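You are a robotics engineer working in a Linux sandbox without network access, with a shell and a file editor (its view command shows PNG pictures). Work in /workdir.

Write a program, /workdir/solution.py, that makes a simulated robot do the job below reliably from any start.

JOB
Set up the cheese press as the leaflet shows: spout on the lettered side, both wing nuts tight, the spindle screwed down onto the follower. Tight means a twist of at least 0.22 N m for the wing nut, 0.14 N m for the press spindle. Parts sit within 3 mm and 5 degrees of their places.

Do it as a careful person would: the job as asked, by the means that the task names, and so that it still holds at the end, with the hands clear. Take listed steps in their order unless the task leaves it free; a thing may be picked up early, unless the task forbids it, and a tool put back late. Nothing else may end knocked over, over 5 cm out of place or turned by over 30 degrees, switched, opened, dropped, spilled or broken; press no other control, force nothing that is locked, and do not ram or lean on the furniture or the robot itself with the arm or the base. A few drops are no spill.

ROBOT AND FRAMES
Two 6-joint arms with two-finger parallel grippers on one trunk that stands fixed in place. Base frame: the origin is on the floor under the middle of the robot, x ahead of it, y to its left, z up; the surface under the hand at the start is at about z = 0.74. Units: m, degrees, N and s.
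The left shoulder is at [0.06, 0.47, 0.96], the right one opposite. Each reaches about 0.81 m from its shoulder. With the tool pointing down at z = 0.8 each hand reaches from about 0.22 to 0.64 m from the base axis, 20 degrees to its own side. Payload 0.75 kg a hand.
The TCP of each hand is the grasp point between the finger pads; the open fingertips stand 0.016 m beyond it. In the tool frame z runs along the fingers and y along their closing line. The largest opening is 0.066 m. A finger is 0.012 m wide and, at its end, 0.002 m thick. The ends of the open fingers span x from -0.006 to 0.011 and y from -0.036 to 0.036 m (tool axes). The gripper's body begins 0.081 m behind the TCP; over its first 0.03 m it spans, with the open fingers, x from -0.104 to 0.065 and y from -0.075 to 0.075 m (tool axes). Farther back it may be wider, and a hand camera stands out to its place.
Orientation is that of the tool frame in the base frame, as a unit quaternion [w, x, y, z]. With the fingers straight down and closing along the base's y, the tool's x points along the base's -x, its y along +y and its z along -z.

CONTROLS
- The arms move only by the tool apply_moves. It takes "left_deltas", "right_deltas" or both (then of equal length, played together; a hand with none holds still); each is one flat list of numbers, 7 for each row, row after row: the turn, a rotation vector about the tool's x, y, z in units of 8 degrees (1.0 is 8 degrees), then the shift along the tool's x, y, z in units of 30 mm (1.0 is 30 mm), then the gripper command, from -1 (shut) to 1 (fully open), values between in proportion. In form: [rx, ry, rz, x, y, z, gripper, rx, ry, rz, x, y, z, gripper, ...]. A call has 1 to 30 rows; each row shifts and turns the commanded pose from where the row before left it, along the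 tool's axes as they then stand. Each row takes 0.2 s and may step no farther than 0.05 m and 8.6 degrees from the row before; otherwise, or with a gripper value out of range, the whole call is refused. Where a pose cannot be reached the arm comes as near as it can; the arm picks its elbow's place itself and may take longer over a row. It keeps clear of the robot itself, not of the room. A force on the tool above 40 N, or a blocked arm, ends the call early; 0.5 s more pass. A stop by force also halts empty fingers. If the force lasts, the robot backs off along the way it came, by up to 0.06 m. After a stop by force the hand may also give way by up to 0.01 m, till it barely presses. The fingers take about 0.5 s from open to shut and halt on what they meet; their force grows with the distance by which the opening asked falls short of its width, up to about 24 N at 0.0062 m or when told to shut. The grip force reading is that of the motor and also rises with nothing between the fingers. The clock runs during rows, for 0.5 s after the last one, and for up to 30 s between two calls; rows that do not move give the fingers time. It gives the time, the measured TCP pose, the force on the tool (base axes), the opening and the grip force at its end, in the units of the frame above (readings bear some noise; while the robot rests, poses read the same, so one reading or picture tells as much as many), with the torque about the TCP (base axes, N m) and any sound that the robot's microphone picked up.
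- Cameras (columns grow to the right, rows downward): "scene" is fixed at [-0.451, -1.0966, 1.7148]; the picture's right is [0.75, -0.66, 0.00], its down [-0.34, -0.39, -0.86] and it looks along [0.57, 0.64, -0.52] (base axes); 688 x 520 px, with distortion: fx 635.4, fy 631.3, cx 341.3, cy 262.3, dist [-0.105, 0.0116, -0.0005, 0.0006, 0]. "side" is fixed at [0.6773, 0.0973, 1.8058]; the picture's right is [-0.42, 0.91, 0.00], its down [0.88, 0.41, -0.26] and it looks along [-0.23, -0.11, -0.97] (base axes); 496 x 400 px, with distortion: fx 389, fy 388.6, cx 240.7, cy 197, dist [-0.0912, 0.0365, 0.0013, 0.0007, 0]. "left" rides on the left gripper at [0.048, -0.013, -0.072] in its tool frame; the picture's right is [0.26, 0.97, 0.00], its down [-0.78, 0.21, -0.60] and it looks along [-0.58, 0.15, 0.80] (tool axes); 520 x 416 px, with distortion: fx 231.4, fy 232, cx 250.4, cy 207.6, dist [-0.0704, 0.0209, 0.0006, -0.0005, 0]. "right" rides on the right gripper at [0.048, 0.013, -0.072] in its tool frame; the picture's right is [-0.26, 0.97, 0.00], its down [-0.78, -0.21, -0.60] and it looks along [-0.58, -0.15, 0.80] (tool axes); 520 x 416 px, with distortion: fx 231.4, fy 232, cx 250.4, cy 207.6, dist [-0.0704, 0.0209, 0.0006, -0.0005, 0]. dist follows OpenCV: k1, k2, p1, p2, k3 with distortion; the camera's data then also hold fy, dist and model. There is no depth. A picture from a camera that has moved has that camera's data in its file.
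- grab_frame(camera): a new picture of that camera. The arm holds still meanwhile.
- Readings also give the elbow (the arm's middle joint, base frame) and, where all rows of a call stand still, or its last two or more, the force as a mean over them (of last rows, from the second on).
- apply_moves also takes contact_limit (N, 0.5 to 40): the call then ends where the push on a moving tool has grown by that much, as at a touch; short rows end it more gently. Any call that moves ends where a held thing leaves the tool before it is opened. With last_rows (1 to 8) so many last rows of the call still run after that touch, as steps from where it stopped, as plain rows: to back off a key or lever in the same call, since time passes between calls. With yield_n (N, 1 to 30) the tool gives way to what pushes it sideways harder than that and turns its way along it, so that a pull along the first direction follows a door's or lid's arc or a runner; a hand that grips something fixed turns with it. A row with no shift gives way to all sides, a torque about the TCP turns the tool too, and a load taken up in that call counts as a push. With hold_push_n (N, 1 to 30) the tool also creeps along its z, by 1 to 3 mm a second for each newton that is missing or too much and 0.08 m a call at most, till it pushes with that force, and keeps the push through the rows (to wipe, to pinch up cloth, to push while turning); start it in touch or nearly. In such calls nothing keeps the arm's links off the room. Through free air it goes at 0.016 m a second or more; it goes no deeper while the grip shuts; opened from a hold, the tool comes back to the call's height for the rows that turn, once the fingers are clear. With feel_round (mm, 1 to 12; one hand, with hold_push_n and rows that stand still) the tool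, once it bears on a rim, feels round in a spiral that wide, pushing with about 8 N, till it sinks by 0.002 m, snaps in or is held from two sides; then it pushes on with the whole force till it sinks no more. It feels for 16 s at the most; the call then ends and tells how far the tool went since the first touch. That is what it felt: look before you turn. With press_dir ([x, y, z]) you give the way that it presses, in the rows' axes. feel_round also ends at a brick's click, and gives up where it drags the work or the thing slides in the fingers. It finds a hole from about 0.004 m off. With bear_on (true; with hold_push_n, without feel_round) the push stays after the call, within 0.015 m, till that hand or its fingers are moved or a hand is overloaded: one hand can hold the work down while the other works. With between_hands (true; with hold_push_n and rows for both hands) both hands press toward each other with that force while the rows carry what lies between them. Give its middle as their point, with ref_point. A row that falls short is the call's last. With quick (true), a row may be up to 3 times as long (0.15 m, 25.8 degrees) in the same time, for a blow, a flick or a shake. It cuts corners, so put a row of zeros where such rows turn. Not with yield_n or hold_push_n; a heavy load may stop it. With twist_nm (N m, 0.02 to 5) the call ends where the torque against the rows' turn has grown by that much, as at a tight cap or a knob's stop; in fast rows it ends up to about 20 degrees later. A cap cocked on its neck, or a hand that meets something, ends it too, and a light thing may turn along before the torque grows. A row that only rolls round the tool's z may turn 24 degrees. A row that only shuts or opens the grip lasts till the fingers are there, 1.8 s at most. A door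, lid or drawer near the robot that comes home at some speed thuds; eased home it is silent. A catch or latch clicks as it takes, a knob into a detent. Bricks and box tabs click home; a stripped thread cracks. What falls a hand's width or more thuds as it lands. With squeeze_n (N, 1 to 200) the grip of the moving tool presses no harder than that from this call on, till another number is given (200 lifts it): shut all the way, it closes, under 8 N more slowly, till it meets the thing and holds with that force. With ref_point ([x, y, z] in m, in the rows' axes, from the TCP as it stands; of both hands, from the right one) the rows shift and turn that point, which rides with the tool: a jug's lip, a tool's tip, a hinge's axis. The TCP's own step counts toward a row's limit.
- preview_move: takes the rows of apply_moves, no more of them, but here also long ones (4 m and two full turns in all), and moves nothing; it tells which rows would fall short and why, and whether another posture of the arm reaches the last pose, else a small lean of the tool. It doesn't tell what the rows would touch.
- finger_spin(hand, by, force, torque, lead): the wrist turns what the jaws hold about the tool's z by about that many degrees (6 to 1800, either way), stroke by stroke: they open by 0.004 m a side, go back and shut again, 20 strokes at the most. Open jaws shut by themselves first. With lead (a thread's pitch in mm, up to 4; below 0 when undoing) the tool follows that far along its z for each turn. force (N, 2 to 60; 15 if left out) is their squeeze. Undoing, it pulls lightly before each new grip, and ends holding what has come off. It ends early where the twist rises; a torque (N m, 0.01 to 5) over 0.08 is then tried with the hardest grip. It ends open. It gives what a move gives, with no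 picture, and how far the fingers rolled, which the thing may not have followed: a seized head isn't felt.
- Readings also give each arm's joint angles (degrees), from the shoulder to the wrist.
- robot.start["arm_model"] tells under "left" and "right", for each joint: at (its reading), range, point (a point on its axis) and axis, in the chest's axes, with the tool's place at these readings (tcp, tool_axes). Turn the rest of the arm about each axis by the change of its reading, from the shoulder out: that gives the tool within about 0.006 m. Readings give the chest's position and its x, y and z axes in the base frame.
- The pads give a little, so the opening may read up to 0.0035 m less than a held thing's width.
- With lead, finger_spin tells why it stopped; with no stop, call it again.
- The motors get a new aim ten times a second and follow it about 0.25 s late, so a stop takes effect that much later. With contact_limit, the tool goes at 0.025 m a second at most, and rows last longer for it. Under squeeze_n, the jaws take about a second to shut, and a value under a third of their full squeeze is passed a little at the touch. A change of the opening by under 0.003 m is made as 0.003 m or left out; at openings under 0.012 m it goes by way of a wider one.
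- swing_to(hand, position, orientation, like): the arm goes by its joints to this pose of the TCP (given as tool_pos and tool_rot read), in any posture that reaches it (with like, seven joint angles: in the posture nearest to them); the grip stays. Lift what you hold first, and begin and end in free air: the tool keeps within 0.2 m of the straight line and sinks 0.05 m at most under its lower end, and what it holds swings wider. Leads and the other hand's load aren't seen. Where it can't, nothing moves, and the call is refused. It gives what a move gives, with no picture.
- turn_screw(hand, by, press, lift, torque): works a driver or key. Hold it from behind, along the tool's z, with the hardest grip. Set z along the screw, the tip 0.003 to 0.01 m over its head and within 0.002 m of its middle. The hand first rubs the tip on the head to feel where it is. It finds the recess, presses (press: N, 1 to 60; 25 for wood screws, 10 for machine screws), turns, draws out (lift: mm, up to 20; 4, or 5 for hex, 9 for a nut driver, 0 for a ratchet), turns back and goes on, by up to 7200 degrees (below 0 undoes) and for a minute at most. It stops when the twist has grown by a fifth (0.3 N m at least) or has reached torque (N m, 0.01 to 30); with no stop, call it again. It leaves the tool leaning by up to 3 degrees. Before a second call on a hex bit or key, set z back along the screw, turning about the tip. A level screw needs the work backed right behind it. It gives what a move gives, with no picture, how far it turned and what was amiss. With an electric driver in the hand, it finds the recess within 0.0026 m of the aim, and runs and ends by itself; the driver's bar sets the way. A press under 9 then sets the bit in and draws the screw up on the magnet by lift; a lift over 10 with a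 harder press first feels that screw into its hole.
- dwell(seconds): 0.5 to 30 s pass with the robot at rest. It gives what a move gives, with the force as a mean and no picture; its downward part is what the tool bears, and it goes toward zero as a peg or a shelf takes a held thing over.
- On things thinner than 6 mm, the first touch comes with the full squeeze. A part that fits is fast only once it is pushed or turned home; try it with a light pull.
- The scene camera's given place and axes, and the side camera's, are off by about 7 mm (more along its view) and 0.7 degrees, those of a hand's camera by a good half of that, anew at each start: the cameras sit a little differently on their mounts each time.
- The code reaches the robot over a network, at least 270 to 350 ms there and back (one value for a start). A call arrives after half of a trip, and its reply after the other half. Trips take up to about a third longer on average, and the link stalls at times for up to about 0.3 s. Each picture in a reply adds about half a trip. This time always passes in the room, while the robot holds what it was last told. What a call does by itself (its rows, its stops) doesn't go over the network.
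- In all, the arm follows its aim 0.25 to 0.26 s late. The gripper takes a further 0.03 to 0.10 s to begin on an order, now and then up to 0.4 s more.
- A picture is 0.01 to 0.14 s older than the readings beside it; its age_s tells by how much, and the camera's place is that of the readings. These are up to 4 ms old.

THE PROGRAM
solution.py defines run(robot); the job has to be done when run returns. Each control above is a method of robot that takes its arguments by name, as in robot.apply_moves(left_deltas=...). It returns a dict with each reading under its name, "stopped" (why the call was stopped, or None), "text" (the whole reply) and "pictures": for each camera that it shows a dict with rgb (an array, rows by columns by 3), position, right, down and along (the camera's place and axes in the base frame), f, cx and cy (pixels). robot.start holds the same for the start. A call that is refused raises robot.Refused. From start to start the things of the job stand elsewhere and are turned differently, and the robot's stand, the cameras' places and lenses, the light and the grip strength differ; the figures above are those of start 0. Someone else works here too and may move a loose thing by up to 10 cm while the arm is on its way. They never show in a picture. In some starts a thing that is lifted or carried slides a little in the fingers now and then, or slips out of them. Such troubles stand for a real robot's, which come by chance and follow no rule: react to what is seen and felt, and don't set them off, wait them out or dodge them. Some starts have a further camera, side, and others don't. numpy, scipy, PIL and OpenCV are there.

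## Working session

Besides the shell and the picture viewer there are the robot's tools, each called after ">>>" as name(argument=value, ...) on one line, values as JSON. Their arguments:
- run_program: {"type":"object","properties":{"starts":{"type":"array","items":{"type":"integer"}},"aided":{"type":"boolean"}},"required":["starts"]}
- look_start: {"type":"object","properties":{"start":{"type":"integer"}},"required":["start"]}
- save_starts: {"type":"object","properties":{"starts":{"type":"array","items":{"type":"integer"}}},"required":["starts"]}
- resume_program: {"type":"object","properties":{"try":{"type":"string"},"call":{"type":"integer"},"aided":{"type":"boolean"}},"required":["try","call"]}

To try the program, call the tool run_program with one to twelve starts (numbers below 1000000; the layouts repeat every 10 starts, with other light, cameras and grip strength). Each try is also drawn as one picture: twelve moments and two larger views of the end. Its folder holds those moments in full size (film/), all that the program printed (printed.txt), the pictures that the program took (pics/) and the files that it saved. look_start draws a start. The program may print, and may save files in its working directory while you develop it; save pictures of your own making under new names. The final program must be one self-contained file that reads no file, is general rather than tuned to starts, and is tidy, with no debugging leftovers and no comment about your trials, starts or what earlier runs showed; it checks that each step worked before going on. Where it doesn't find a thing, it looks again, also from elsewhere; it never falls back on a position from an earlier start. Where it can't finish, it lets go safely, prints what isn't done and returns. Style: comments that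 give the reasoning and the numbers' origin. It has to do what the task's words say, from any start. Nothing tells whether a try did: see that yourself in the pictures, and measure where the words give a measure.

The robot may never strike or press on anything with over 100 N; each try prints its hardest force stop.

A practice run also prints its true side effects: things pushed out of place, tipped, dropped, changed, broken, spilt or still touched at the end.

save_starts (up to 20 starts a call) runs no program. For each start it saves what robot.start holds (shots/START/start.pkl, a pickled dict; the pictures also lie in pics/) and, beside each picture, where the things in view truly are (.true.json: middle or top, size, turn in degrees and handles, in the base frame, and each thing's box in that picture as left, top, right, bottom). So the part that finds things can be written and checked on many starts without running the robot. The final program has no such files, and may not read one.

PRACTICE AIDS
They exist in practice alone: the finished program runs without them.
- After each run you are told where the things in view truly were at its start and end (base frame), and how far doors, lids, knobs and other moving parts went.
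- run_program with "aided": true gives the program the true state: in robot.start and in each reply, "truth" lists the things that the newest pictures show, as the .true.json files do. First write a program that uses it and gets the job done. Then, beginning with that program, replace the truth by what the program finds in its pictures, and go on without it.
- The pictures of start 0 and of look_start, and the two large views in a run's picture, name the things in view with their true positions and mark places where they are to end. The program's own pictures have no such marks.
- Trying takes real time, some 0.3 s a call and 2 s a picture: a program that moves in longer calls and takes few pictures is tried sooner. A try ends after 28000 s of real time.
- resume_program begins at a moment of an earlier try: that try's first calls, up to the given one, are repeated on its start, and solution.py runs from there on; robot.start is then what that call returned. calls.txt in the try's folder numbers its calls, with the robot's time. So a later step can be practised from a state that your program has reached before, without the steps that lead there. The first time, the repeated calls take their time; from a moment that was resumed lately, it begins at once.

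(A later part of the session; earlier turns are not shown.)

```bash
cd /workdir; cat src/f_sight.py src/g_skills.py
```

```text
# ------------------------------------------------------------------ looking

# How far a thing may have been nudged or pushed on its support, or have slid between the pads.
NUDGED, PUSHED = spread([4, 4, 0.3], [0.2, 0.2, 4]), spread([15, 15, 0.3], [0.2, 0.2, 6])
SLID = spread([4, 0.5, 4], [1.5, 7, 2])
# Tool poses (x, y, z, azimuth, lean, roll) from which the left camera sees its side of the table. They are higher
# than all parts. The right arm takes them mirrored.
SURVEY = ((0.27, 0.36, 1.04, 0, 0, 0), (0.28, 0.1, 1.04, 0, 0, 0), (0.43, 0.06, 1.04, -20, 15, 20),
          (0.46, 0.3, 1.02, 0, 10, 0), (0.64, 0.3, 1.02, -20, 20, 50), (0.55, 0.48, 1.0, -80, 20, 0),
          (0.38, 0.42, 1.0, -60, 25, 0))
# The middle of what the fingers leave free of a picture, as a direction in the tool frame.
SIGHT = place(turn(Y, -15), Z)
HALF_TURN = turn(Z, 180)
# The shade of lettered wood varies more than this, that of plain wood less (see marks).
LETTERED = 0.012


def resting_slack(tumble, mm=3, degrees=4):
    """What is unknown of a thing that has been laid on its support in one of its ways."""
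    return spread([mm, mm, 0.4 + tumble / 3], [0.15 + tumble, 0.15 + tumble, degrees])


def shows(view, thing):
    """Whether the thing was in the picture about where it was expected."""
    return view.fits.get(thing, 0) > thing.shape.trust - 0.08


class Finder(Planner):
    """Finds the things and keeps their poses up to date."""

    def named(self, name):
        return [thing for thing in self.things if thing.name == name]

    @property
    def base(self):
        return self.named('base')[0]

    def nearest_hands(self, thing):
        return sorted(self.hands, key=lambda hand: norm(thing.pose[:3, 3] - SHOULDER[hand.side]))

    def attach(self, thing, parent, deviations, pose=None):
        """From now on the thing moves with the parent (None: it stands in the room)."""
        pose = thing.pose if pose is None else pose
        thing.parent, thing.local = parent, inv(parent.pose) @ pose if parent else pose
        self.belief.put(thing, deviations)

    def blockers(self, thing, view):
        other = self.other(view.hand)
        return [(each.shape, each.pose) for each in self.things
                if each is not thing and not (thing.name == 'tip' and each is thing.parent)
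                ] + [(GRIPPER, other.pose), (fingers_shape(round(other.gap, 3)), other.pose)]

    def look(self, hand, *doubtful, view=None):
        """Takes a picture and measures all known things in it. The view tells how well each of them fitted.

        The doubtful ones may have been nudged or have slid in the fingers."""
        view = view or hand.picture()
        for thing in sorted(self.things + self.tips, key=lambda thing: (thing in doubtful, -thing.shape.radius)):
            if thing.name != 'leaflet':
                self.measure(view, thing, thing in doubtful)
        return view

    def measure(self, view, thing, doubtful=False):
        if norm(view.eye - thing.pose[:3, 3]) > 0.3 + 3 * thing.shape.radius:
            return
        covariance, blockers = self.belief.relative(thing, view.camera)[1], self.blockers(thing, view)
        fit = view.fit(thing.shape, thing.pose, covariance, blockers)
        if fit.points <= 20:
            return
        slacks, least = [SLID if isinstance(thing.parent, Hand) else NUDGED] * doubtful, thing.shape.trust + 0.07
        if thing.name == 'base' and fit.points > 60 and fit.quality < 0.45:
            # Work on the press can push it unnoticed.
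            slacks, least = [NUDGED, PUSHED], 0.75
        for slack in slacks:
            if fit.quality < 0.8:
                effect = thing.effect(thing.pose[:3, 3]) * slack
                wide = view.fit(thing.shape, thing.pose, covariance + effect @ effect.T, blockers)
                if wide.quality > max(least, fit.quality + 0.12):
                    self.belief.fade(thing, 1, slack)
                    fit = wide
        view.fits[thing] = fit.quality
        if fit.quality > thing.shape.trust:
            self.belief.learn(thing, view.camera, fit)

    def sightings(self, view, kind, thing=None):
        """Searches the view for that kind, wherever no known thing but the one that is sought stands.

        A thing that was known before may have fallen since."""
        looks = LOOKS[kind]._replace(**FALLEN.get(kind, {})) if thing else LOOKS[kind]
        known = [other for other in self.things if other is not thing and other.parent is not thing or not thing]
        # The arm's own errors tilt and lift the table in the picture.
        arm = self.belief.effect(view.camera, view.eye)
        tilt = np.sqrt(np.diag(arm @ self.belief.covariance @ arm.T)) * [0, 0, 1, 1, 1, 0]
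        slack = np.hypot(resting_slack(looks.tumble), tilt + 0.15 * tilt[3] * np.array([1, 1, 1, 0, 0, 0]))
        return Search(view, kind, looks, known, self.chance).sightings(slack)

    def adopt(self, thing, sighting, anew=True):
        """Takes the sighting for the thing: as its new place, or as one more measurement of the old one."""
        view, pose = sighting.view, sighting.view.camera.pose @ sighting.local
        if thing.name == 'base' and thing in self.things and pose[:3, 0] @ thing.pose[:3, 0] < 0:
            pose = pose @ HALF_TURN
        if anew:
            looks = LOOKS[thing.name]._replace(**FALLEN.get(thing.name, {}))
            tumble = looks.tumble * (angle_between(pose[:3, 2], Z) > 30)
            level = pose if tumble else shift(pose[:3, 3]) @ turn(Z, heading(pose[:3, 0]))
            search = Search(view, thing.name, looks, [other for other in self.things if other is not thing], self.chance)
            self.attach(thing, None, resting_slack(tumble, 30, 20), search.settled(level[None].copy())[0])
        fit = view.fit(thing.shape, pose, np.diag(spread(2, 1) ** 2), self.blockers(thing, view))
        if thing.name != 'leaflet':
            offset = twist_between(thing.pose, pose)
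            self.belief.learn(thing, view.camera, fit._replace(pull=fit.pull + fit.information @ offset))

    def recalled(self, views):
        """Yields older views, each with its arm reckoned to be where it then was."""
        now = [hand.angles for hand in self.hands]
        for view in views:
            view.hand.moved_to(view.angles)
            yield view
        for hand, angles in zip(self.hands, now):
            hand.moved_to(angles)

    def tour(self, hand, scatter=0):
        """Yields views from the survey poses, which are scattered by so much for a second look."""
        sign = 1 if hand is self.left else -1
        self.withdraw(self.other(hand))
        for pose in SURVEY:
            x, y, z, azimuth, lean, roll = pose + scatter * self.chance.normal(0, [0.04, 0.05, 0, 25, 6, 25])
            angles = hand.aim(shift(x, sign * y, z + 0.03 * scatter) @ pointing(sign * azimuth, lean, sign * roll))
            if angles is not None and self.way_to(hand, angles):
                self.travel(hand, angles)
                yield hand.picture()

    def survey(self):
        """Finds all things. The base, seen from everywhere, first tells how far off each arm's joints read."""
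        for scatter in (0, 1, 1, 1):
            views = [view for hand in (self.right, self.left) for view in self.tour(hand, scatter)]
            for kind in LOOKS:
                for _ in range(self.missing(kind) * (kind == 'base' or bool(self.things))):
                    self.discover(kind, views)
            for view in self.recalled(views):
                self.look(view.hand, view=view)
            missing = [kind for kind in LOOKS if self.missing(kind)]
            if not missing or missing == ['leaflet']:
                return
        raise Trouble('did not find: ' + ', '.join(missing))

    def missing(self, kind):
        return 1 + (kind in PAIRS) - len(self.named(kind))

    def discover(self, kind, views):
        found = [max(seen, key=lambda sighting: sighting.merit)
                 for view in self.recalled(views) if (seen := self.sightings(view, kind))]
        found.sort(key=lambda sighting: -sighting.merit)
        thing = Thing(kind, SHAPES[kind])
        for sighting, view in zip(found, self.recalled([sighting.view for sighting in found]), strict=True):
            if thing not in self.things:
                self.adopt(thing, sighting)
                self.things.append(thing)
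            elif kind == 'base' and norm((view.camera.pose @ sighting.local - thing.pose)[:3, 3]) < 0.08:
                self.adopt(thing, sighting, anew=False)

    def vantage(self, hand, point, distance, side=Z, avoid=(), coming=()):
        """Motor angles with which the camera sees the point from about that side, or None.

        It shuns the sides of the points to avoid, and keeps off the obstacles that are coming."""
        obstacles = self.obstacles(hand)

        def hindrance(angles, eye):
            around = point + (eye - point) * 0.1 + 0.012 * np.array([X, -X, Y, -Y, Z])
            hidden = np.any([shape.hides(place(inv(pose), around), place(inv(pose), eye))
                             for shape, pose in obstacles if shape.distance(place(inv(pose), point[None])) > 0.003], 0)
            return 3 * hidden.mean() if self.room_at(hand, angles, [*obstacles, *coming]) > 0.02 else np.inf

        options = []
        for azimuth, lean, roll, far in itertools.product(range(0, 360, 30), range(0, 76, 15), (0, -60, 60, 180), (1, 1.3, 1.7)):
            tool = pointing(azimuth, lean, roll)
            back = -place(tool, SIGHT)
            eye = point + far * distance * back
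            tool[:3, 3] = eye - place(tool, hand.camera.local[:3, 3])
            if strain(hand.side, tool) < np.inf and (angles := hand.aim(tool)) is not None:
                cost = 0.5 * strain(hand.side, tool) + far + angle_between(back, side) / 40 + abs(angles - hand.angles).max() / 300
                cost += 2 * any(angle_between(back, old - point) < 25 for old in avoid)
                options.append((cost, functools.partial(hindrance, angles, eye), angles))
        return cheapest(options)

    def look_at(self, hand, thing, point=None, distance=None, side=Z, avoid=()):
        point = place(thing.pose, thing.shape.middle) if point is None else point
        angles = self.vantage(hand, point, distance or 0.14 + thing.shape.radius, side, avoid)
        if angles is None:
            raise Trouble(f'the {hand.side} camera gets no view of the {thing.name}')
        self.travel(hand, angles)
        return self.look(hand, thing)

    def watch(self, hand, point, distance, poses):
        """Has the other camera look at the point across this hand's line of sight, clear of its poses to come."""
        other, across = self.other(hand), np.cross(Z, point - hand.camera.pose[:3, 3])
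        across = across / norm(across) * np.sign(across @ (SHOULDER[other.side] - point))
        coming = [(shape, pose) for pose in poses for shape in (GRIPPER, fingers_shape(FULL_GAP))]
        angles = self.vantage(other, point, distance, across + (3 * distance - 0.1) * Z, coming=coming)
        if angles is None or not self.way_to(other, angles):
            return self.withdraw(other)
        self.travel(other, angles)

    def find(self, hand, thing):
        """Finds a thing that may have been moved or dropped: first where it was, then all over the table."""
        def views():
            eyes = []
            for distance in (0.16, 0.28, 0.25):
                with contextlib.suppress(Trouble):
                    yield self.look_at(hand, thing, distance=distance + thing.shape.radius, avoid=eyes)
                    eyes.append(hand.camera.pose[:3, 3])
            for each, scatter in itertools.product((hand, self.other(hand)), (0, 1)):
                for view in self.tour(each, scatter):
                    yield self.look(each, view=view)

        for view in views():
            found, last, eye = self.sightings(view, thing.name, thing), thing.pose, view.eye
            if found:
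                self.adopt(thing, max(found, key=lambda sighting: sighting.merit))
                if norm((thing.pose - last)[:3, 3]) > 0.02:
                    # A new place has to hold up from another side.
                    view = self.look_at(self.nearest_hands(thing)[0], thing, avoid=[eye])
                    if not shows(view, thing):
                        self.attach(thing, None, NUDGED, last)
                        continue
            if found or view.fits.get(thing, 0) > thing.shape.trust + 0.1:
                thing.lost = False
                return
        raise Trouble(f'the {thing.name} is nowhere to be seen')

    def marks(self, face):
        """How much the shade varies where the lettering would be if the base stood so; None if no hand sees there."""
        spots = grid(np.arange(-0.112, -0.04, 0.001), [-BASE_HALF[1]], np.arange(0.009, 0.02, 0.001))
        for hand in sorted(self.hands, key=lambda hand: norm(place(self.base.pose @ face, spots[0]) - SHOULDER[hand.side])):
            with contextlib.suppress(Trouble):
                self.withdraw(self.other(hand))
                pose = self.base.pose @ face
                view = self.look_at(hand, self.base, place(pose, spots.mean(0)), 0.13, 0.6 * Z - pose[:3, 1])
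                pose = self.base.pose @ face
                points, eye = place(pose, spots), place(inv(pose), view.eye) - spots.mean(0)
                hidden = np.any([shape.hides(place(inv(at), points), place(inv(at), view.eye), 0.003)
                                 for shape, at in self.blockers(self.base, view)], 0) | ~view.free(view.project(points))
                say('marks', hand.side, eye, hidden.mean())
                # Letters run together at less than 0.5 px a mm.
                if hidden.mean() < 0.4 and -eye[1] * view.focal[0] / (eye @ eye) > 500:
                    shade = np.log(view.sample(view.project(points)).mean(1) + 8).reshape(-1, 11)
                    return np.median(abs(shade - cv2.blur(shade, (1, 9))).ravel()[~hidden])
        return None

    def read_lettering(self):
        """Turns the base's frame round if the lettering is on its other long side."""
        faces = sorted((np.eye(4), HALF_TURN), key=lambda face: -(self.base.pose @ face)[0, 1])
        marks = [self.marks(face) for face in faces]
        say('lettering', marks)
        if marks == [None, None]:
            raise Trouble('neither long side of the base can be seen')
        self.base.local = self.base.local @ faces[np.argmax([LETTERED if mark is None else mark for mark in marks])]
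        self.tips = [self.belief.put(Thing('tip', SHAPES['tip'], self.base, shift(sign * ROD_X, 0, ROD_TOP)),
                                     spread([0.7, 0.7, 0.3], 0.05)) for sign in SIGNS]

    def withdraw(self, hand):
        if abs(hand.angles - rest_angles(hand.side)).max() > 5:
            self.travel(hand, rest_angles(hand.side))


# ------------------------------------------------------------------ skills

# A tool pose in the thing's frame, the gap that holding it reads as, the gap to come and go with, and a price.
# If the tool is canted against the faces that it pinches, their normal is given too.
Grasp = namedtuple('Grasp', 'local width opening price normal', defaults=[None])
HOVER = 0.04


def by_pose(function):
    """Remembers the results for poses, which come up many times where a thing is round."""
    results = {}

    def remembered(pose, *rest):
        key = (pose.round(4) + 0.0).tobytes(), *rest
        if key not in results:
            results[key] = function(pose, *rest)
        return results[key]
    return remembered


class Worker(Finder):
    """Takes hold of things and sets them down."""

    def choose(self, hand, thing, grasps, targets, rise=HOVER):
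        """The grasp and the target pose with which arm and fingers have most room at both ends, or None."""
        others = self.obstacles(hand, ignore=[thing])

        @by_pose
        def effort(tool, height):
            return (strain(hand.side, tool) + strain(hand.side, raised(tool, height))) / 2

        @by_pose
        def crowding(tool, width, opening, height):
            room = min(self.room_at(hand, angles, others, gap) + 0.05 * h
                       for h, gap in ((0, width), (0, opening), (height / 2, opening), (height, opening))
                       if (angles := hand.aim(raised(tool, h))) is not None)
            return 2 * np.exp(-room / 0.004) if room > 0.0005 else np.inf

        def crowdings(grasp, start, end):
            first = crowding(start, grasp.width, grasp.opening, HOVER)
            return first if first == np.inf else first + crowding(end, grasp.width, grasp.opening, rise)

        options = []
        for grasp in grasps:
            start = thing.pose @ grasp.local
            if effort(start, HOVER) < np.inf:
                for target in targets:
                    end = target @ grasp.local
                    cost = grasp.price + effort(start, HOVER) + effort(end, rise) + angle_between(target[:3, 2], Z) / 25
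                    options.append((cost, functools.partial(crowdings, grasp, start, end), (grasp, target)))
        return cheapest(options)

    def reach(self, hand, thing, grasp):
        """Brings the open fingers round the thing, measuring it on the way."""
        self.travel(hand, raised(thing.pose @ grasp.local, HOVER))
        if not shows(self.look(hand, thing), thing):
            thing.lost = True
            raise Trouble(f'the {thing.name} is not where it was')
        hand.grip(grasp.opening)
        hand.settle(raised(thing.pose @ grasp.local, HOVER / 2), 0.002)
        self.look(hand, thing)
        hand.settle(thing.pose @ grasp.local, 0.0015, tries=3)

    def take(self, hand, thing, grasp):
        """Picks the thing up, and sees how it sits in the fingers."""
        self.reach(hand, thing, grasp)
        hand.grip(0)
        if not max(grasp.width - 0.004, 0.001) < hand.gap < grasp.width + 0.003:
            thing.lost = True
            raise Trouble(f'the fingers closed to {hand.gap * 1000:.1f} mm on the {thing.name}')
        # The pads centre the thing and square it up; only along their faces may it lie off.
        local = inv(grasp.local)
        local[[0, 2], 3] = (inv(hand.pose) @ thing.pose)[[0, 2], 3]
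        if grasp.normal is not None:
            normal = local[:3, :3] @ grasp.normal
            local = turn(np.cross(normal, Y) * np.sign(normal[1]), np.degrees(1)) @ local
        thing.picked_at = thing.pose
        self.attach(thing, hand, spread([1.5, 0.5, 1.5], [1.5, 3, 2]), hand.pose @ local)
        hand.held, hand.grasp = thing, grasp._replace(width=hand.gap)
        hand.move(raised(hand.pose, HOVER))
        self.look(hand, thing)

    def release(self, hand, parent=None, rise=HOVER):
        thing, hand.held = hand.held, None
        self.attach(thing, parent, spread(1.5, [1, 1, 1.5]))
        hand.grip(hand.grasp.opening)
        hand.move(raised(hand.pose, rise))
        hand.grip(FULL_GAP)
```

```bash
cd /workdir; cat src/h_drag.py src/i_parts.py src/j_job.py
```

```text
# ------------------------------------------------------- bringing the base near

# Pulled by one rod, the base trails like a cart whose axle lies this far behind that rod (measured).
TRAIL = 0.209
# How far from its shoulder an upright tool gets over the nuts with ease, and at all. The filled mold is the
# heaviest part; 12 cm beyond the third distance the shoulder cannot lift it.
UPRIGHT_REACH, UPRIGHT_LIMIT, LADEN_REACH = 0.53, 0.552, 0.55


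def ground_points(things):
    """Points along the things' outlines on the table, a centimetre apart, and a few inside."""
    points = []
    for thing in things:
        skin = place(thing.pose, thing.shape.skin)[:, :2]
        corners = skin[np.resize(hull := ConvexHull(skin).vertices, len(hull) + 1)]
        along = np.r_[0, np.cumsum(norm(np.diff(corners, axis=0), axis=1))]
        outline = np.array([np.interp(np.arange(0, along[-1], 0.01), along, axis) for axis in corners.T]).T
        points += [outline, (outline[::6] + outline.mean(0)) / 2]
    return np.vstack(points)


def base_room(rods, points, platform=True):
    """For pairs of rod places (n, 2, 2), the base's distance from the points and the robot's platform."""
    middle, along = rods.mean(1), (rods[:, 1] - rods[:, 0]) / (2 * ROD_X)
    across = along[:, ::-1] * [-1, 1]
    out = [np.maximum(abs(way @ points.T - (way * middle).sum(1)[:, None]) - half, 0)
           for way, half in zip((along, across), BASE_HALF)]
    rear = middle[:, 0] - np.maximum(BASE_HALF[0] * abs(along[:, 0]) + BASE_HALF[1] * abs(across[:, 0]),
                                     SPOUT_LENGTH * across[:, 0] + 0.014 * abs(along[:, 0]))
    return np.minimum(np.hypot(*out).min(1), rear - PLATFORM_EDGE if platform else np.inf)


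def too_far_from_right(rods):
    """The right hand works on both rods."""
    return np.maximum(norm(rods - SHOULDER['right'][:2], axis=2).max(1) - UPRIGHT_REACH, 0)


def too_far_from_both(rods):
    """The left hand works on the base's middle."""
    return 0.4 * np.maximum(norm(rods.mean(1) - SHOULDER['left'][:2], axis=1) - LADEN_REACH, 0) + too_far_from_right(rods)


def dragged(rods, pulled, steps):
    """The rods' places after each of the steps (n, 2), by which the rod with that index (n) is pulled."""
    every = np.arange(len(rods))
    hitch = rods[every, pulled]
    axle = hitch + (rods[every, 1 - pulled] - hitch) * TRAIL / (2 * ROD_X)
    for step in steps:
        hitch = hitch + step
        back = (axle - hitch) / norm(axle - hitch, axis=1, keepdims=True)
        axle, rods = hitch + TRAIL * back, rods.copy()
        rods[every, pulled], rods[every, 1 - pulled] = hitch, hitch + 2 * ROD_X * back
        yield rods


def can_pull(rods, pulled, laden):
    """For each shoulder, whether a leaning tool gets at the rod; it cannot lean over the mold."""
    hitch = rods[np.arange(len(rods)), pulled]
    arms = hitch - np.array([shoulder[None, :2] for shoulder in SHOULDER.values()])
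    reach = norm(arms, axis=2)
    behind = (arms * (hitch - rods.mean(1))).sum(2) / (reach * ROD_X)
    return (reach > 0.25) & (reach < 0.69) & ((behind < 0.6) | (not laden))


def plan_drags(start, points, too_far, laden, possible):
    """A beam search for a few straight pulls: a list of (rod index, the places that both rods pass).

    The costly test whether a hand can make the pull is put to the first one only."""
    def misfit(rods):
        return too_far(rods) + 0.5 * np.maximum(0.03 - base_room(rods, points), 0) + (base_room(rods, points) < 0.008)

    moves = np.array([(k, length * np.cos(a), length * np.sin(a)) for k in (0, 1)
                      for a in np.arange(24) * np.pi / 12 for length in (0.02, 0.04, 0.07, 0.1, 0.14, 0.19, 0.25)])
    grid = np.mgrid[0.27:0.52:0.012, -0.22:0.15:0.02, 0:2 * np.pi:np.pi / 12].reshape(3, -1).T
    goals = grid[:, None, :2] + np.c_[np.cos(grid[:, 2]), np.sin(grid[:, 2])][:, None] * [[-ROD_X], [ROD_X]]
    misfits = misfit(goals)
    goals = cKDTree(goals[misfits < misfits.min() + 0.004].reshape(-1, 4))
    beam, plans, found = start[None], [[]], [(misfit(start[None])[0], [])]
    for count in range(1, 7):
        # Each further pull has to gain 6 mm.
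        if min(score for score, _ in found) < misfits.min() + 0.006 * count:
            break
        parent, move = np.repeat(np.arange(len(beam)), len(moves)), np.tile(moves, (len(beam), 1))
        pulled = move[:, 0].astype(int)
        # Pushing would jack-knife.
        keep = ((beam[parent, pulled] - beam[parent, 1 - pulled]) * move[:, 1:]).sum(1) > -0.7 * ROD_X * norm(move[:, 1:], axis=1)
        parent, move, pulled = parent[keep], move[keep], pulled[keep]
        ways = np.array(list(dragged(beam[parent], pulled, [move[:, 1:] / 10] * 10)))
        needed = np.clip(base_room(beam, points)[parent] - 0.0005, 0.002, 0.018)
        free = np.flatnonzero(np.all([base_room(rods, points) > needed for rods in ways[1::2]], 0)
                              & (can_pull(beam[parent], pulled, laden) & can_pull(ways[-1], pulled, laden)).any(0))
        order = free[np.argsort(goals.query(ways[-1, free].reshape(-1, 4))[0])]
        order = order[np.sort(np.unique((ways[-1, order] / 0.025).round(), axis=0, return_index=True)[1])][:120]
        if not len(order):
            break
        beam, plans = ways[-1, order], [plans[parent[k]] + [(pulled[k], ways[:, k])] for k in order]
        found += zip(misfit(beam) + 0.006 * count, plans)
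    tested = set()
    for _, plan in sorted(found, key=lambda scored: scored[0]):
        if not plan or plan[0][1].tobytes() not in tested and possible(*plan[0]):
            return plan
        tested.add(plan[0][1].tobytes())


# ------------------------------------------------------------ grasps of the parts

AZIMUTHS = range(0, 360, 15)
YAWS = [turn(Z, azimuth) for azimuth in AZIMUTHS]


def wall_grasps(radius, rim, depth, bearings, opening):
    """Pinches of a round wall. The tool leans along the wall, so that both pads lie flat on it."""
    return [Grasp(turn(Z, bearing) @ shift(radius, 0, rim - depth) @ pointing(side, lean, roll) @ shift(-PAD_X, 0, 0),
                  0.002, opening, (lean / 45) ** 2 + roll / 600)
            for bearing in bearings for side in (-90, 90) for lean in range(0, 50, 8) for roll in (0, 180)]


def round_grasps(heights, leans, width, opening, easy=90):
    return [Grasp(shift(0, 0, height) @ pointing(azimuth, lean, roll) @ shift(-PAD_X, 0, 0), width, opening,
                  (lean / easy) ** 2 + roll / 600)
            for height in heights for azimuth in AZIMUTHS for lean in leans for roll in (0, 180)]


# The tray's spout leaves it at a bearing of -90 degrees.
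TRAY_GRASPS = wall_grasps(0.0604, 0.0198, -0.001, range(-60, 241, 15), 0.02)
MOLD_GRASPS = wall_grasps(0.0464, 0.085, 0.004, AZIMUTHS, 0.02)
FOLLOWER_GRASPS = round_grasps([0.036], range(0, 64, 8), 0.035, 0.052)
# A tube may sit tighter on its rod than the pads hold it, so it is taken so deep that the palm can push on its top.
PALM = 0.081
TUBE_GRASPS = round_grasps([TUBE_LENGTH - PALM + 0.006], range(0, 15, 2), 0.0185, 0.04, 8)
CROSSBAR_GRASPS = [Grasp(shift(0, 0, 0.02) @ pointing(azimuth, lean) @ turn(X, cant) @ shift(-PAD_X, 0, 0), 0.033, 0.052,
                         (lean / 40) ** 2 + abs(cant) / 8, Y)
                   for azimuth in (0, 180) for lean in range(-32, 33, 8) for cant in (0, -6, 6, -12, 12)]
# Only the fingers' last 4 to 6 mm hold the flat washer.
WASHER_GRASPS = [grasp._replace(local=grasp.local @ shift(0, 0, depth - TIP), price=grasp.price - 200 * depth)
                 for grasp in round_grasps([WASHER_HEIGHT / 2], range(0, 30, 5), 0.025, 0.04, 20)
                 for depth in (0.004, 0.0025, 0.001)]
# To turn a part, the wrist's axis has to be its own. The nut is held by its hub: that slips at 0.3 N m, which
# softens the sudden stop on its seat, and some 20 degrees later the fingers bear against the wings.
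NUT_TURNS = [Grasp(shift(0, 0, 0.003 + TIP) @ pointing(azimuth, 0), 0.016, 0.058, 0) for azimuth in (0, 180)]
SPINDLE_TURNS = [Grasp(shift(0, 0, 0.057 + TIP) @ pointing(azimuth, 0), 0.0405, 0.058, 0) for azimuth in range(0, 360, 45)]

# Ways to pinch a part that lies on its side: a point, the closing line, the width, by how much the fingertips may
# pass that point and by how much they must, and whether the part can then be turned upright and put in its place.
Pinch = namedtuple('Pinch', 'point line width most least direct')
PINCHES = {'nut': [Pinch(0.018 * Z, X, 0.044, 0.012, 0.004, True), Pinch(0.007 * Z, Z, 0.0145, 0.012, 0.003, False)],
           'spindle': [*[Pinch(0.064 * Z, yaw[:3, 0], 0.04, 0.012, 0.003, True) for yaw in YAWS[:12:3]],
                       Pinch(0.0637 * Z, Z, 0.02, -0.007, -0.012, False)],
           'tube': [Pinch(TUBE_LENGTH / 2 * Z, yaw[:3, 0], 0.0185, 0.012, 0.004, True) for yaw in YAWS[:12]]}


def low_grasps(thing, direct=False):
    """Grasps from above that lean about the closing line, and a little across it, as deep as the support allows."""
    floor, grasps = place(thing.pose, thing.shape.skin)[:, 2].min(), []
    for pinch in PINCHES[thing.name]:
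        line, opening = thing.pose[:3, :3] @ pinch.line, pinch.width + 0.016
        if abs(line[2]) < 0.4 and (pinch.direct or not direct):
            for side, lean, cant in itertools.product((-90, 90), range(-50, 51, 5), (0, -10, 10)):
                tool = shift(place(thing.pose, pinch.point)) @ pointing(heading(line) + side, lean) @ turn(X, cant)
                tool = tool @ shift(-PAD_X, 0, pinch.most - TIP)
                back = max(0, floor + 0.0012 - place(tool, fingers_shape(opening).skin)[:, 2].min()) / -tool[2, 2]
                askew = norm(np.cross(line, tool[:3, 1]))
                if pinch.most - back - askew * pinch.width / 2 > pinch.least:
                    grasps.append(Grasp(inv(thing.pose) @ tool @ shift(0, 0, -back), pinch.width, opening,
                                        0.5 * (not pinch.direct) + (lean / 50) ** 2 + 3 * askew, pinch.line))
    return grasps


# ------------------------------------------------------- moving things on the table

# The part of the table that the base is to be brought to.
WORKPLACE = grid(np.arange(0.2, 0.49, 0.02), np.arange(-0.33, 0.2, 0.02))


class Mover(Worker):
    """Gets things to where the arms can work with them."""

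    def free_spots(self, hands, thing, poses):
        """The thing, turned as in these poses, at the places on the table near one hand or both that have most room."""
        others = [other for other in self.things if other is not thing]
        near = cKDTree(np.vstack([ground_points(others), *[WORKPLACE] * (thing.name == 'crossbar' and len(hands) == 1)]))
        places = grid(np.arange(0.26, 0.55, 0.02), np.arange(-0.64, 0.65, 0.02))
        for hand in hands:
            reach = norm(places - SHOULDER[hand.side][:2], axis=1)
            places = places[(reach > 0.32) & (reach < (0.48 if len(hands) == 1 else 0.57))]
        spots = []
        for pose in poses:
            skin = place(pose, thing.shape.skin)
            pose = shift(*-place(pose, thing.shape.middle)[:2], TABLE - skin[:, 2].min()) @ pose
            outlines = places[:, None] + place(pose, thing.shape.skin[::len(skin) // 30])[:, :2]
            rooms = np.min([near.query(outlines)[0], outlines[..., 0] - PLATFORM_EDGE, 0.7 - abs(outlines[..., 1])], (0, 2))
            rooms = np.minimum(rooms, 0.1) - 0.03 * norm(places - thing.pose[:2, 3], axis=1)
            spots += [(rooms[k], shift(*places[k], 0) @ pose) for k in np.argsort(-rooms)[:9:4]]
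        most = max(room for room, _ in spots)
        return [pose for room, pose in spots if room > most - 0.025]

    def put_down(self, hand, target):
        """Lowers the held thing till it or a fingertip meets the table, and lets go."""
        thing = hand.held
        self.travel(hand, raised(target, HOVER) @ inv(thing.local))
        self.look(hand, thing)
        tool = target @ inv(thing.local)
        lowest = place(tool, fingers_shape(round(hand.grasp.opening, 3)).skin)[:, 2].min()
        hand.move(raised(tool, max(0, TABLE - lowest) - 0.002), 0.005, touching=True)
        hand.relax()
        say('down', err(target, thing.pose), hand.force, true(self, thing))
        self.release(hand)
        self.find(hand, thing)
        say('found', round(angle_between(thing.pose[:3, 2], Z)), thing.pose[:3, 3], true(self, thing))

    def carry(self, hand, thing, grasps, targets):
        """Moves the thing to one of these places on the table. Returns False if no grasp serves."""
        choice = self.choose(hand, thing, grasps, targets)
        if choice:
            self.withdraw(self.other(hand))
            self.take(hand, thing, choice[0])
            self.put_down(hand, choice[1])
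        return bool(choice)

    def put_aside(self, crossbar):
        """Lays the crossbar down beside the right arm, which will need it; if need be, the left one passes it over."""
        for hands in ([self.right], [self.left, self.right], [self.right]):
            spots = self.free_spots(hands, crossbar, YAWS[::2])
            if self.carry(hands[0], crossbar, CROSSBAR_GRASPS, spots) and len(hands) == 1:
                return
        raise Trouble('no grasp for the crossbar')

    def turn_outwards(self, thing):
        """Lays a thing that is too far or turned the wrong way down near the right arm, its foot pointing away."""
        spots = [spot for spot in self.free_spots([self.right], thing, [yaw @ thing.pose for yaw in YAWS])
                 if angle_between(-spot[:3, 2] * [1, 1, 0], (spot[:3, 3] - SHOULDER['right']) * [1, 1, 0]) < 50]
        if not self.carry(self.right, thing, low_grasps(thing), spots):
            raise Trouble(f'no grasp for the {thing.name}')

    def stand_up(self, tube):
        """A tube has to stand on the table, on either end, before it can be taken from above."""
        for _ in range(4):
            if angle_between(tube.pose[:3, 2], Z) < 20:
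                return
            spots = self.free_spots([self.right], tube, [yaw @ turn(X, tilt) for tilt in (0, 180) for yaw in YAWS[::2]])
            if not self.carry(self.right, tube, low_grasps(tube), spots):
                self.turn_outwards(tube)
        raise Trouble('the tube does not stand up')

    def rods(self):
        return place(self.base.pose, np.outer(SIGNS, ROD_X * X))[:, :2]

    def base_at(self, rods):
        return shift(*rods.mean(0), self.base.local[2, 3]) @ turn(Z, heading(rods[1] - rods[0]))

    def pull(self, index, way, ignore=()):
        """The hand and its poses for pulling that rod along the way, or None.

        The rod creeps out of the pads as it turns between them, unless the pull is along their closing line."""
        base, start = self.base, self.base.local
        poses = [start] + [self.base_at(rods) for rods in way]
        hitch = np.array([SIGNS[index] * ROD_X, 0, 0.095])
        course = heading(way[-1, index] - way[0, index])
        turned = wrapped(heading(poses[-1][:2, 0]) - heading(start[:2, 0]))

        def crowding(hand, tools):
            room = np.inf
            for k in (0, 10, 5):
                base.local, angles = poses[k], hand.aim(tools[k])
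                others = self.obstacles(hand, ignore, other_hand=False)
                room = min(room, 0 if angles is None else self.room_at(hand, angles, others, 0.05))
                if room < 0.003:
                    break
            base.local = start
            return 2 * np.exp(-room / 0.01) if room > 0.003 else np.inf

        options = []
        for hand, azimuth, lean, swing in itertools.product(self.hands, AZIMUTHS, (35, 45, 55), range(-60, 61, 20)):
            azimuths = azimuth + np.linspace(0, swing, len(poses))
            if max(strain(hand.side, shift(place(poses[k], hitch)) @ pointing(azimuths[k], lean)) for k in (0, -1)) < np.inf:
                tools = [shift(place(pose, hitch)) @ pointing(a, lean) @ shift(0, 0, 0.004) for pose, a in zip(poses, azimuths)]
                creep = np.mean(np.cos(np.radians(azimuths - course)) ** 2) + abs(swing - turned) / 120
                options.append((max(strain(hand.side, tool) for tool in tools[::2]) + 0.6 * creep,
                                functools.partial(crowding, hand, tools), (hand, tools)))
        return cheapest(options)

    def drag(self, index, way):
        """Pulls the base by one rod, and follows it in the pictures till it is there or the rod is about to be lost."""
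        base, (hand, tools) = self.base, self.pull(index, way)
        self.withdraw(self.other(hand))
        grasp = Grasp(inv(base.pose) @ tools[0], 2 * ROD_RADIUS, 0.05, 0)
        self.reach(hand, base, grasp)
        hand.grip(0)
        stride = int(np.clip(0.04 / norm(twist_between(*tools[:2])[:3]), 1, 5))
        for tool in tools[stride:-1:stride] + tools[-1:] * 2:
            before = hand.pose
            stopped = hand.move(tool, touching=True)
            step = (hand.pose - before)[None, :2, 3]
            base.local = self.base_at(list(dragged(self.rods()[None], np.array([index]), [step / 5] * 5))[-1][0])
            self.belief.fade(base, 1, spread([80, 80, 0], [0, 0, 60]) * (norm(step) + 0.01) * (3 if stopped else 1))
            guess = base.pose
            self.look(hand, base)
            creep = norm(self.rods()[index] - (hand.pose @ shift(0, 0, -0.004))[:2, 3])
            say('drag', err(tool, hand.pose), 'corr', err(guess, base.pose), 'creep', round(creep * 1000, 1), hand.gap, hand.force)
            if stopped or not 0.003 < hand.gap < 0.011 or creep > 0.008:
                break
        hand.relax()
        hand.grip(FULL_GAP)
        self.belief.fade(base, 1, spread([2, 2, 0], [0, 0, 1]))
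        hand.move(raised(hand.pose, HOVER) @ shift(0, 0, -0.03))
        self.look(hand, base)

    def bring_near(self, too_far):
        crossbar = self.named('crossbar')[0]
        if norm((crossbar.pose[:3, 3] - SHOULDER['right'])[:2]) > 0.5:
            self.put_aside(crossbar)
        for _ in range(12):
            loose = [thing for thing in self.things if not thing.parent and thing not in (self.base, crossbar)]
            laden = any(thing.parent is self.base for thing in self.things)
            plan = plan_drags(self.rods(), ground_points(loose), too_far, laden, functools.partial(self.pull, ignore=[crossbar]))
            say('plan', [(int(k), way[-1].mean(0).round(3)) for k, way in plan])
            if not plan:
                return
            swept = np.vstack([way for _, way in plan])
            if base_room(swept, ground_points([crossbar]), False).min() < 0.02 or not self.pull(*plan[0]):
                self.put_aside(crossbar)
            self.drag(*plan[0])
```

```bash
cd /workdir; cat src/k_press.py src/l_run.py
```

```text
# ---------------------------------------------------------------- assembling

# Heights over the table at which the parts sit. The tray's floor is 3.5 mm thick, and the follower lies on the curd.
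MOLD_FOOT, CURD_TOP = 0.0385, 0.097
TUBE_TOP = BASE_TOP + TUBE_LENGTH
BAR_TOP = TUBE_TOP + BAR_HEIGHT
WASHER_TOP = BAR_TOP + WASHER_HEIGHT
# A hole finds its rod from 1.3 mm off. Where a part looks centred and does not go on, these aims are tried next.
STRAIGHT = np.zeros(6)
SEARCH = [STRAIGHT] + [np.r_[place(turn(Z, angle), radius * X), 0, 0, 0]
                       for radius, step in ((0.0013, 72), (0.0024, 45)) for angle in range(0, 360, step)]
FINGERTIPS = shift(PAD_X, 0, TIP)
# How far from its middle a part has something that has to be turned rightly: the bar's holes, the tray's spout.
SPANS = {'crossbar': ROD_X, 'tray': 0.03}
# The heights at which a threaded part enters, is let go and is seated; how far over its grip the fingers clear it;
# its grips; and the torque to be read. That is the task's, and 0.13 N m or more for the wrist's friction and doubt.
Screw = namedtuple('Screw', 'mouth end seat hover turns torque')
NUT = Screw(ROD_TOP, 0.195, WASHER_TOP, 0.032, NUT_TURNS, 0.38)
SPINDLE = Screw(BAR_TOP, 0.155, CURD_TOP + 0.045, 0.036, SPINDLE_TURNS, 0.27)
# The wrist's roll at the end of a stroke; it leaves 90 degrees for tightening.
STROKE_END = 70


class Landing:
    """Brings a held thing down over its seat again and again, and learns by how much the arm has to aim off."""

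    def __init__(self, job, hand, seat, mouth, depth, distance=0.15):
        """The seat is a function that gives the pose at a height. The hand will go so deep below the mouth, and the
        other camera watches from that distance."""
        self.job, self.hand, self.thing, self.seat = job, hand, hand.held, seat
        self.span, self.allowance = SPANS.get(self.thing.name, 0), np.zeros(6)
        job.travel(hand, self.tool(mouth + 0.022))
        job.look(hand, self.thing)
        job.watch(hand, seat(mouth)[:3, 3], distance, [self.tool(mouth + h) for h in np.linspace(0.04, -depth, 4)])
        job.look(job.other(hand), self.thing)
        hand.move(self.tool(mouth + 0.012))
        job.observe(hand, self.thing)
        self.ways = np.sign(hand.sinking())

    def tool(self, height, twist=STRAIGHT):
        return nudged(self.seat(height), twist) @ inv(self.thing.local)

    def centre(self, height, within, aim=STRAIGHT, press=0.0, tries=8):
        """Dabs down to that height, pressing so much deeper, till the thing is so near the aim."""
        for _ in range(tries):
            self.hand.dab(self.tool(height - press, aim + self.allowance), self.ways, 0.008 + press)
            self.job.observe(self.hand, self.thing)
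            miss = twist_between(nudged(self.seat(height), aim), self.thing.pose) * [1, 1, not press, 0, 0, self.span > 0]
            say('peck', err(self.seat(height), self.thing.pose))
            self.allowance -= 0.75 * miss
            if norm(miss[:2]) + self.span * abs(miss[5]) < within and miss[2] > -0.0015:
                break

    def enter(self, mouth, end, force):
        """Centres the thing just over the mouth, and presses it on towards the end."""
        for aim in SEARCH:
            self.centre(mouth + 0.002, 0.0009, aim)
            self.hand.press(self.tool(end, aim), force)
            self.job.observe(self.hand, self.thing)
            say('pressed', err(self.seat(mouth), self.thing.pose))
            if self.job.height(self.thing) < mouth - 0.005:
                return
            self.hand.relax()
        raise Trouble(f'the {self.thing.name} does not go into its place')


class Assembler(Mover):
    """Puts the parts on the base."""

    def seat(self, rod, height):
        """The pose at this height over the table on one rod (0 or 1), or midway between both (None).

        It goes by the rods' tips, which the pictures show together with the part."""
        tips = np.array([tip.pose[:3, 3] for tip in self.tips])
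        pose = self.base.pose @ turn(Z, heading((tips[1] - tips[0]) @ self.base.pose[:3, :3]))
        pose[:3, 3] = tips.mean(0) if rod is None else tips[rod]
        return pose @ shift(0, 0, height - ROD_TOP)

    def height(self, thing):
        return (inv(self.seat(None, 0)) @ thing.pose)[2, 3]

    def observe(self, hand, thing):
        self.look(self.other(hand), thing)
        self.look(hand, thing)
        say('  at', thing.name, round(1000 * self.height(thing), 1), hand.force, hand.gap, true(self, thing))

    def fetch(self, hand, thing, grasps, seat, yaws, rise):
        """Picks the thing up so that it can be lowered by so much to the seat; returns by which yaw it is to be turned."""
        self.withdraw(self.other(hand))
        choice = self.choose(hand, thing, grasps, [seat @ yaw for yaw in yaws], rise)
        if choice is None:
            raise Trouble(f'no grasp for the {thing.name}')
        self.take(hand, thing, choice[0])
        return inv(seat) @ choice[1]

    def set_in(self, thing, grasps, yaws, height, mouth):
        """The left hand lowers a part with a loose fit into the middle of the base.

        At first it has to be within two thirds of what the task allows; that leaves a third for the measurement."""
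        hand = self.left
        for share in (0.67, 0.8, 1):
            yaw = self.fetch(hand, thing, grasps, self.base.pose @ shift(0, 0, height), yaws, mouth - height + 0.025)
            landing = Landing(self, hand, lambda level: self.base.pose @ shift(0, 0, level) @ yaw, mouth, 0.03, 0.2)
            landing.centre(mouth + 0.002, 0.0012, tries=5)
            landing.centre(height, 0.0008, press=0.002, tries=6)
            hand.relax()
            self.release(hand, self.base)
            self.observe(hand, thing)
            miss = twist_between(shift(0, 0, height), thing.local)
            askew = max(angle_between(thing.pose[:3, 2], Z), abs(np.degrees(miss[5])) * (len(yaws) == 1))
            say('seated', thing.name, err(shift(0, 0, height), thing.local), true(self, thing))
            # Little of the follower shows in the mold, but once it is in there, the wall holds it within 1.3 mm.
            if max(norm(miss[:2]) / 0.003, miss[2] / 0.004, askew / 5) < (2 if thing.name == 'follower' else share):
                return
        raise Trouble(f'the {thing.name} sits {1000 * norm(miss[:3]):.1f} mm and {askew:.0f} degrees off')

    def insert(self, thing, grasps, rod, mouth, end, force):
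        """The right hand brings a thing over the mouth of its seat, takes it down towards the end and lets go."""
        hand, rise = self.right, mouth - end + 0.026
        yaw = self.fetch(hand, thing, grasps, self.seat(rod, end), YAWS[::12 if thing.name == 'crossbar' else 1], rise)
        Landing(self, hand, lambda level: self.seat(rod, level) @ yaw, mouth, mouth - end).enter(mouth, end, force)
        hand.relax()
        self.release(hand, self.base, mouth - self.height(thing) + 0.026)

    def push_home(self, thing, rod, height, top):
        """Pushes with the fingertips on the thing's top, beside its hole, till it sits at that height."""
        hand, start = self.right, self.height(thing)

        def tool(way, level):
            return raised(way, level + top) @ inv(FINGERTIPS)

        way = min([self.seat(rod, 0) @ pointing(azimuth, lean) for azimuth in AZIMUTHS for lean in (0, 5, 10, 15)],
                  key=lambda way: angle_between(way[:3, 2], -Z) / 15 + norm(twist_between(way, hand.pose)[3:])
                  + sum(strain(hand.side, tool(way, level)) for level in (start + 0.012, height)))
        self.travel(hand, tool(way, start + 0.012))
        hand.grip(0.012 if thing.name == 'tube' else 0.017)
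        self.look(hand, thing)
        hand.settle(tool(way, start + 0.006), 0.0015)
        hand.dab(tool(way, start), np.sign(hand.sinking()), 0.006)
        left = hand.press(tool(way, height), 30, 0.005)
        hand.relax()
        self.attach(thing, self.base, spread([1, 1, 2], 1), raised(thing.pose, height + max(left, 0) - start))
        hand.move(raised(hand.pose, max(0.02, ROD_TOP + 0.01 - top - self.height(thing))))
        hand.grip(FULL_GAP)
        self.observe(hand, thing)

    def slip_on(self, thing, grasps, rod, height, top):
        """Puts a tube, the crossbar or a washer on its rod or rods, where it is to sit at that height.

        The palm has to stop short of the rod's tip, and what fits loosely may still jam; the fingertips do the rest."""
        tight = thing.name == 'tube'
        if thing.parent is not self.base:
            if tight:
                self.stand_up(thing)
            self.insert(thing, grasps, rod, ROD_TOP, *((ROD_TOP + 0.015 - top, 28) if tight else (height + 0.002, 6)))
            self.belief.fade(thing, 1, spread([0, 0, 4], 0))
            self.observe(self.right, thing)
        if self.height(thing) > height + 0.0012:
            self.push_home(thing, rod, height, top)
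        miss = twist_between(self.seat(rod, height), thing.pose)
        say('seated', thing.name, err(self.seat(rod, height), thing.pose), true(self, thing))
        if norm(miss[:2]) > 0.004 or miss[2] > 0.0025:
            raise Trouble(f'the {thing.name} sits {1000 * norm(miss[:3]):.1f} mm off')

    def locate(self, thing, rod, screw):
        """Sees from above how high a nut or the spindle sits on its axis, and how it is turned."""
        view = self.look(self.right)

        def quality(pose):
            self.attach(thing, self.base, spread([0.4, 0.4, 2.5], [1, 1, 8]), pose)
            return view.fit(thing.shape, pose, self.belief.relative(thing, view.camera)[1], self.blockers(thing, view)).quality

        poses = [self.seat(rod, height) @ yaw for height in np.arange(screw.seat, screw.end + 0.004, 0.005)
                 for yaw in YAWS[:len(YAWS) // len(screw.turns)]]
        quality(max(poses, key=quality))
        self.measure(view, thing)
        say('located', view.fits.get(thing), err(self.seat(rod, screw.seat), thing.pose), true(self, thing))
        if not shows(view, thing):
            thing.lost = True
            self.attach(thing, None, NUDGED, raised(thing.pose, TABLE - thing.pose[2, 3]))
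            raise Trouble(f'the {thing.name} is not on its thread')

    def tighten(self, torque):
        """Rolls on in steps of about 0.07 N m till the wrist holds that torque. False if its range ends first."""
        hand = self.right
        while hand.command[5] < JOINT_HIGH[5] - 8:
            hand.send(hand.rolled(hand.command[5], hand.command[5] + 4, 4))
            say('step', hand.angles[5].round(1), hand.force, hand.torque, hand.gap)
            if hand.torque[2] > torque:
                return True
        return False

    def screw_on(self, thing, rod, screw):
        """Turns a nut or the spindle upright, lets it down onto its thread and screws it tight, half a turn at a time.

        The pads are long enough to hold it at one height all the way down."""
        hand, grasp = self.right, screw.turns[0]
        if thing.parent is not self.base:
            self.withdraw(self.left)
            self.find(hand, thing)
            if not self.choose(hand, thing, low_grasps(thing, True), [self.seat(rod, screw.end) @ yaw for yaw in YAWS], 0.05):
                self.turn_outwards(thing)
            self.insert(thing, low_grasps(thing, True), rod, screw.mouth, screw.end, 4)

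        def tool(height):
            seat = self.seat(rod, screw.seat + height)
            tools = [seat @ turn(Z, heading((inv(seat) @ thing.pose)[:3, 0])) @ each.local for each in screw.turns]
            return min(tools, key=lambda tool: 360 if hand.aim(tool) is None else abs(hand.aim(tool)[5] - STROKE_END + 90))

        self.withdraw(self.left)
        self.travel(hand, tool(screw.hover))
        self.locate(thing, rod, screw)
        hand.move(tool(screw.hover))
        hand.move(tool(0.012))
        self.look(hand)
        hand.settle(tool(0), 0.0012)
        start = hand.command[5]
        for _ in range(30):
            stopped = hand.stroke(start, STROKE_END, grasp.opening)
            say('stroke', hand.angles[5].round(1), hand.force, hand.torque, hand.gap, err(self.seat(rod, 0), hand.pose)[:18], true(self, thing))
            if abs(hand.gap - grasp.width) > 0.004:
                raise Trouble(f'the fingers closed to {hand.gap * 1000:.1f} mm on the {thing.name}')
            if (stopped or hand.torque[2] > 0.12) and self.tighten(screw.torque):
                break
            start = hand.command[5] - 180
        else:
            raise Trouble(f'the {thing.name} turns without getting tight')
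        hand.relax()
        hand.grip(grasp.opening)
        hand.move(raised(hand.pose, screw.hover - 0.005))
        hand.grip(FULL_GAP)
        self.locate(thing, rod, screw)
        if self.height(thing) > screw.seat + 0.004:
            raise Trouble(f'the {thing.name} is stuck {1000 * (self.height(thing) - screw.seat):.0f} mm too high')


# --------------------------------------------------------------------- the job

class Job(Assembler):
    def let_go(self, hand):
        """Empties the hand: it lays down what it holds, or opens and rises from what it touches."""
        thing = hand.held
        if thing and not thing.lost:
            hand.relax()
            hand.move(raised(hand.pose, 0.02))
            spots = self.free_spots([hand], thing, [yaw @ thing.picked_at for yaw in YAWS[::2]])
            self.put_down(hand, min(spots, key=lambda spot: sum(strain(hand.side, raised(spot, height) @ inv(thing.local))
                                                                for height in (0, HOVER))))
        elif thing:
            hand.held = None
            self.attach(thing, None, NUDGED, raised(thing.pose, TABLE - thing.pose[2, 3]))
        if hand.gap < 0.06:
            hand.relax()
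            hand.grip(hand.gap + 0.016)
            with contextlib.suppress(Trouble):
                hand.move(raised(hand.pose, 0.03))
            hand.grip(FULL_GAP)

    def insist(self, step, *arguments):
        """Tries a step up to five times, each time with empty hands and after finding what has got lost."""
        for left in reversed(range(5)):
            try:
                for hand in self.hands:
                    self.let_go(hand)
                for thing in self.things:
                    if thing.lost:
                        self.find(self.nearest_hands(thing)[0], thing)
                return step(*arguments)
            except Trouble as trouble:
                say('TROUBLE', trouble)
                if not left:
                    raise

    def bring_nearer(self):
        """A laden base is only dragged if it has to be, since the tray creeps on it."""
        if too_far_from_right(self.rods()[None])[0] > UPRIGHT_LIMIT - UPRIGHT_REACH:
            self.bring_near(too_far_from_right)

    def steps(self):
        """The leaflet's steps: what is done, how, the kind of part that is needed, and further arguments."""
        yield 'find the parts', self.survey, None
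        yield 'read the lettering', self.read_lettering, None
        yield 'bring the base within reach', self.bring_near, None, too_far_from_both
        yield 'set the tray in', self.set_in, 'tray', TRAY_GRASPS, YAWS[:1], BASE_TOP, 0.048
        yield 'set the mold in', self.set_in, 'mold', MOLD_GRASPS, YAWS, MOLD_FOOT, 0.0555
        yield 'set the follower in', self.set_in, 'follower', FOLLOWER_GRASPS, YAWS, CURD_TOP, 0.1235
        yield 'bring the rods within reach', self.bring_nearer, None
        for rod in (0, 1):
            yield f'put tube {rod + 1} on', self.slip_on, 'tube', TUBE_GRASPS, rod, BASE_TOP, TUBE_LENGTH
        yield 'put the crossbar on', self.slip_on, 'crossbar', CROSSBAR_GRASPS, None, TUBE_TOP, BAR_HEIGHT
        for rod in (0, 1):
            yield f'put washer {rod + 1} on', self.slip_on, 'washer', WASHER_GRASPS, rod, BAR_TOP, WASHER_HEIGHT
        for rod in (0, 1):
            yield f'screw wing nut {rod + 1} tight', self.screw_on, 'nut', rod, NUT
        yield 'screw the spindle down', self.screw_on, 'spindle', None, SPINDLE

    def do(self, step, kind, *arguments):
        """Of two like parts, the nearer one comes first."""
        spare = [thing for thing in self.named(kind) if not thing.parent]
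        spare.sort(key=lambda thing: norm(thing.pose[:3, 3] - SHOULDER['right']))
        self.insist(step, *spare[:1], *arguments)

    def clear_away(self):
        for action, hand in itertools.product((self.let_go, self.withdraw), self.hands):
            with contextlib.suppress(Trouble):
                action(hand)


def run(robot):
    job = Job(robot)
    steps = list(job.steps())
    try:
        while steps:
            job.do(*steps[0][1:])
            steps.pop(0)
        print('The cheese press is set up.')
    except Trouble as trouble:
        print(f'Stopped, since {trouble}. Not done: ' + '; '.join(step[0] for step in steps) + '.')
    finally:
        job.clear_away()
```

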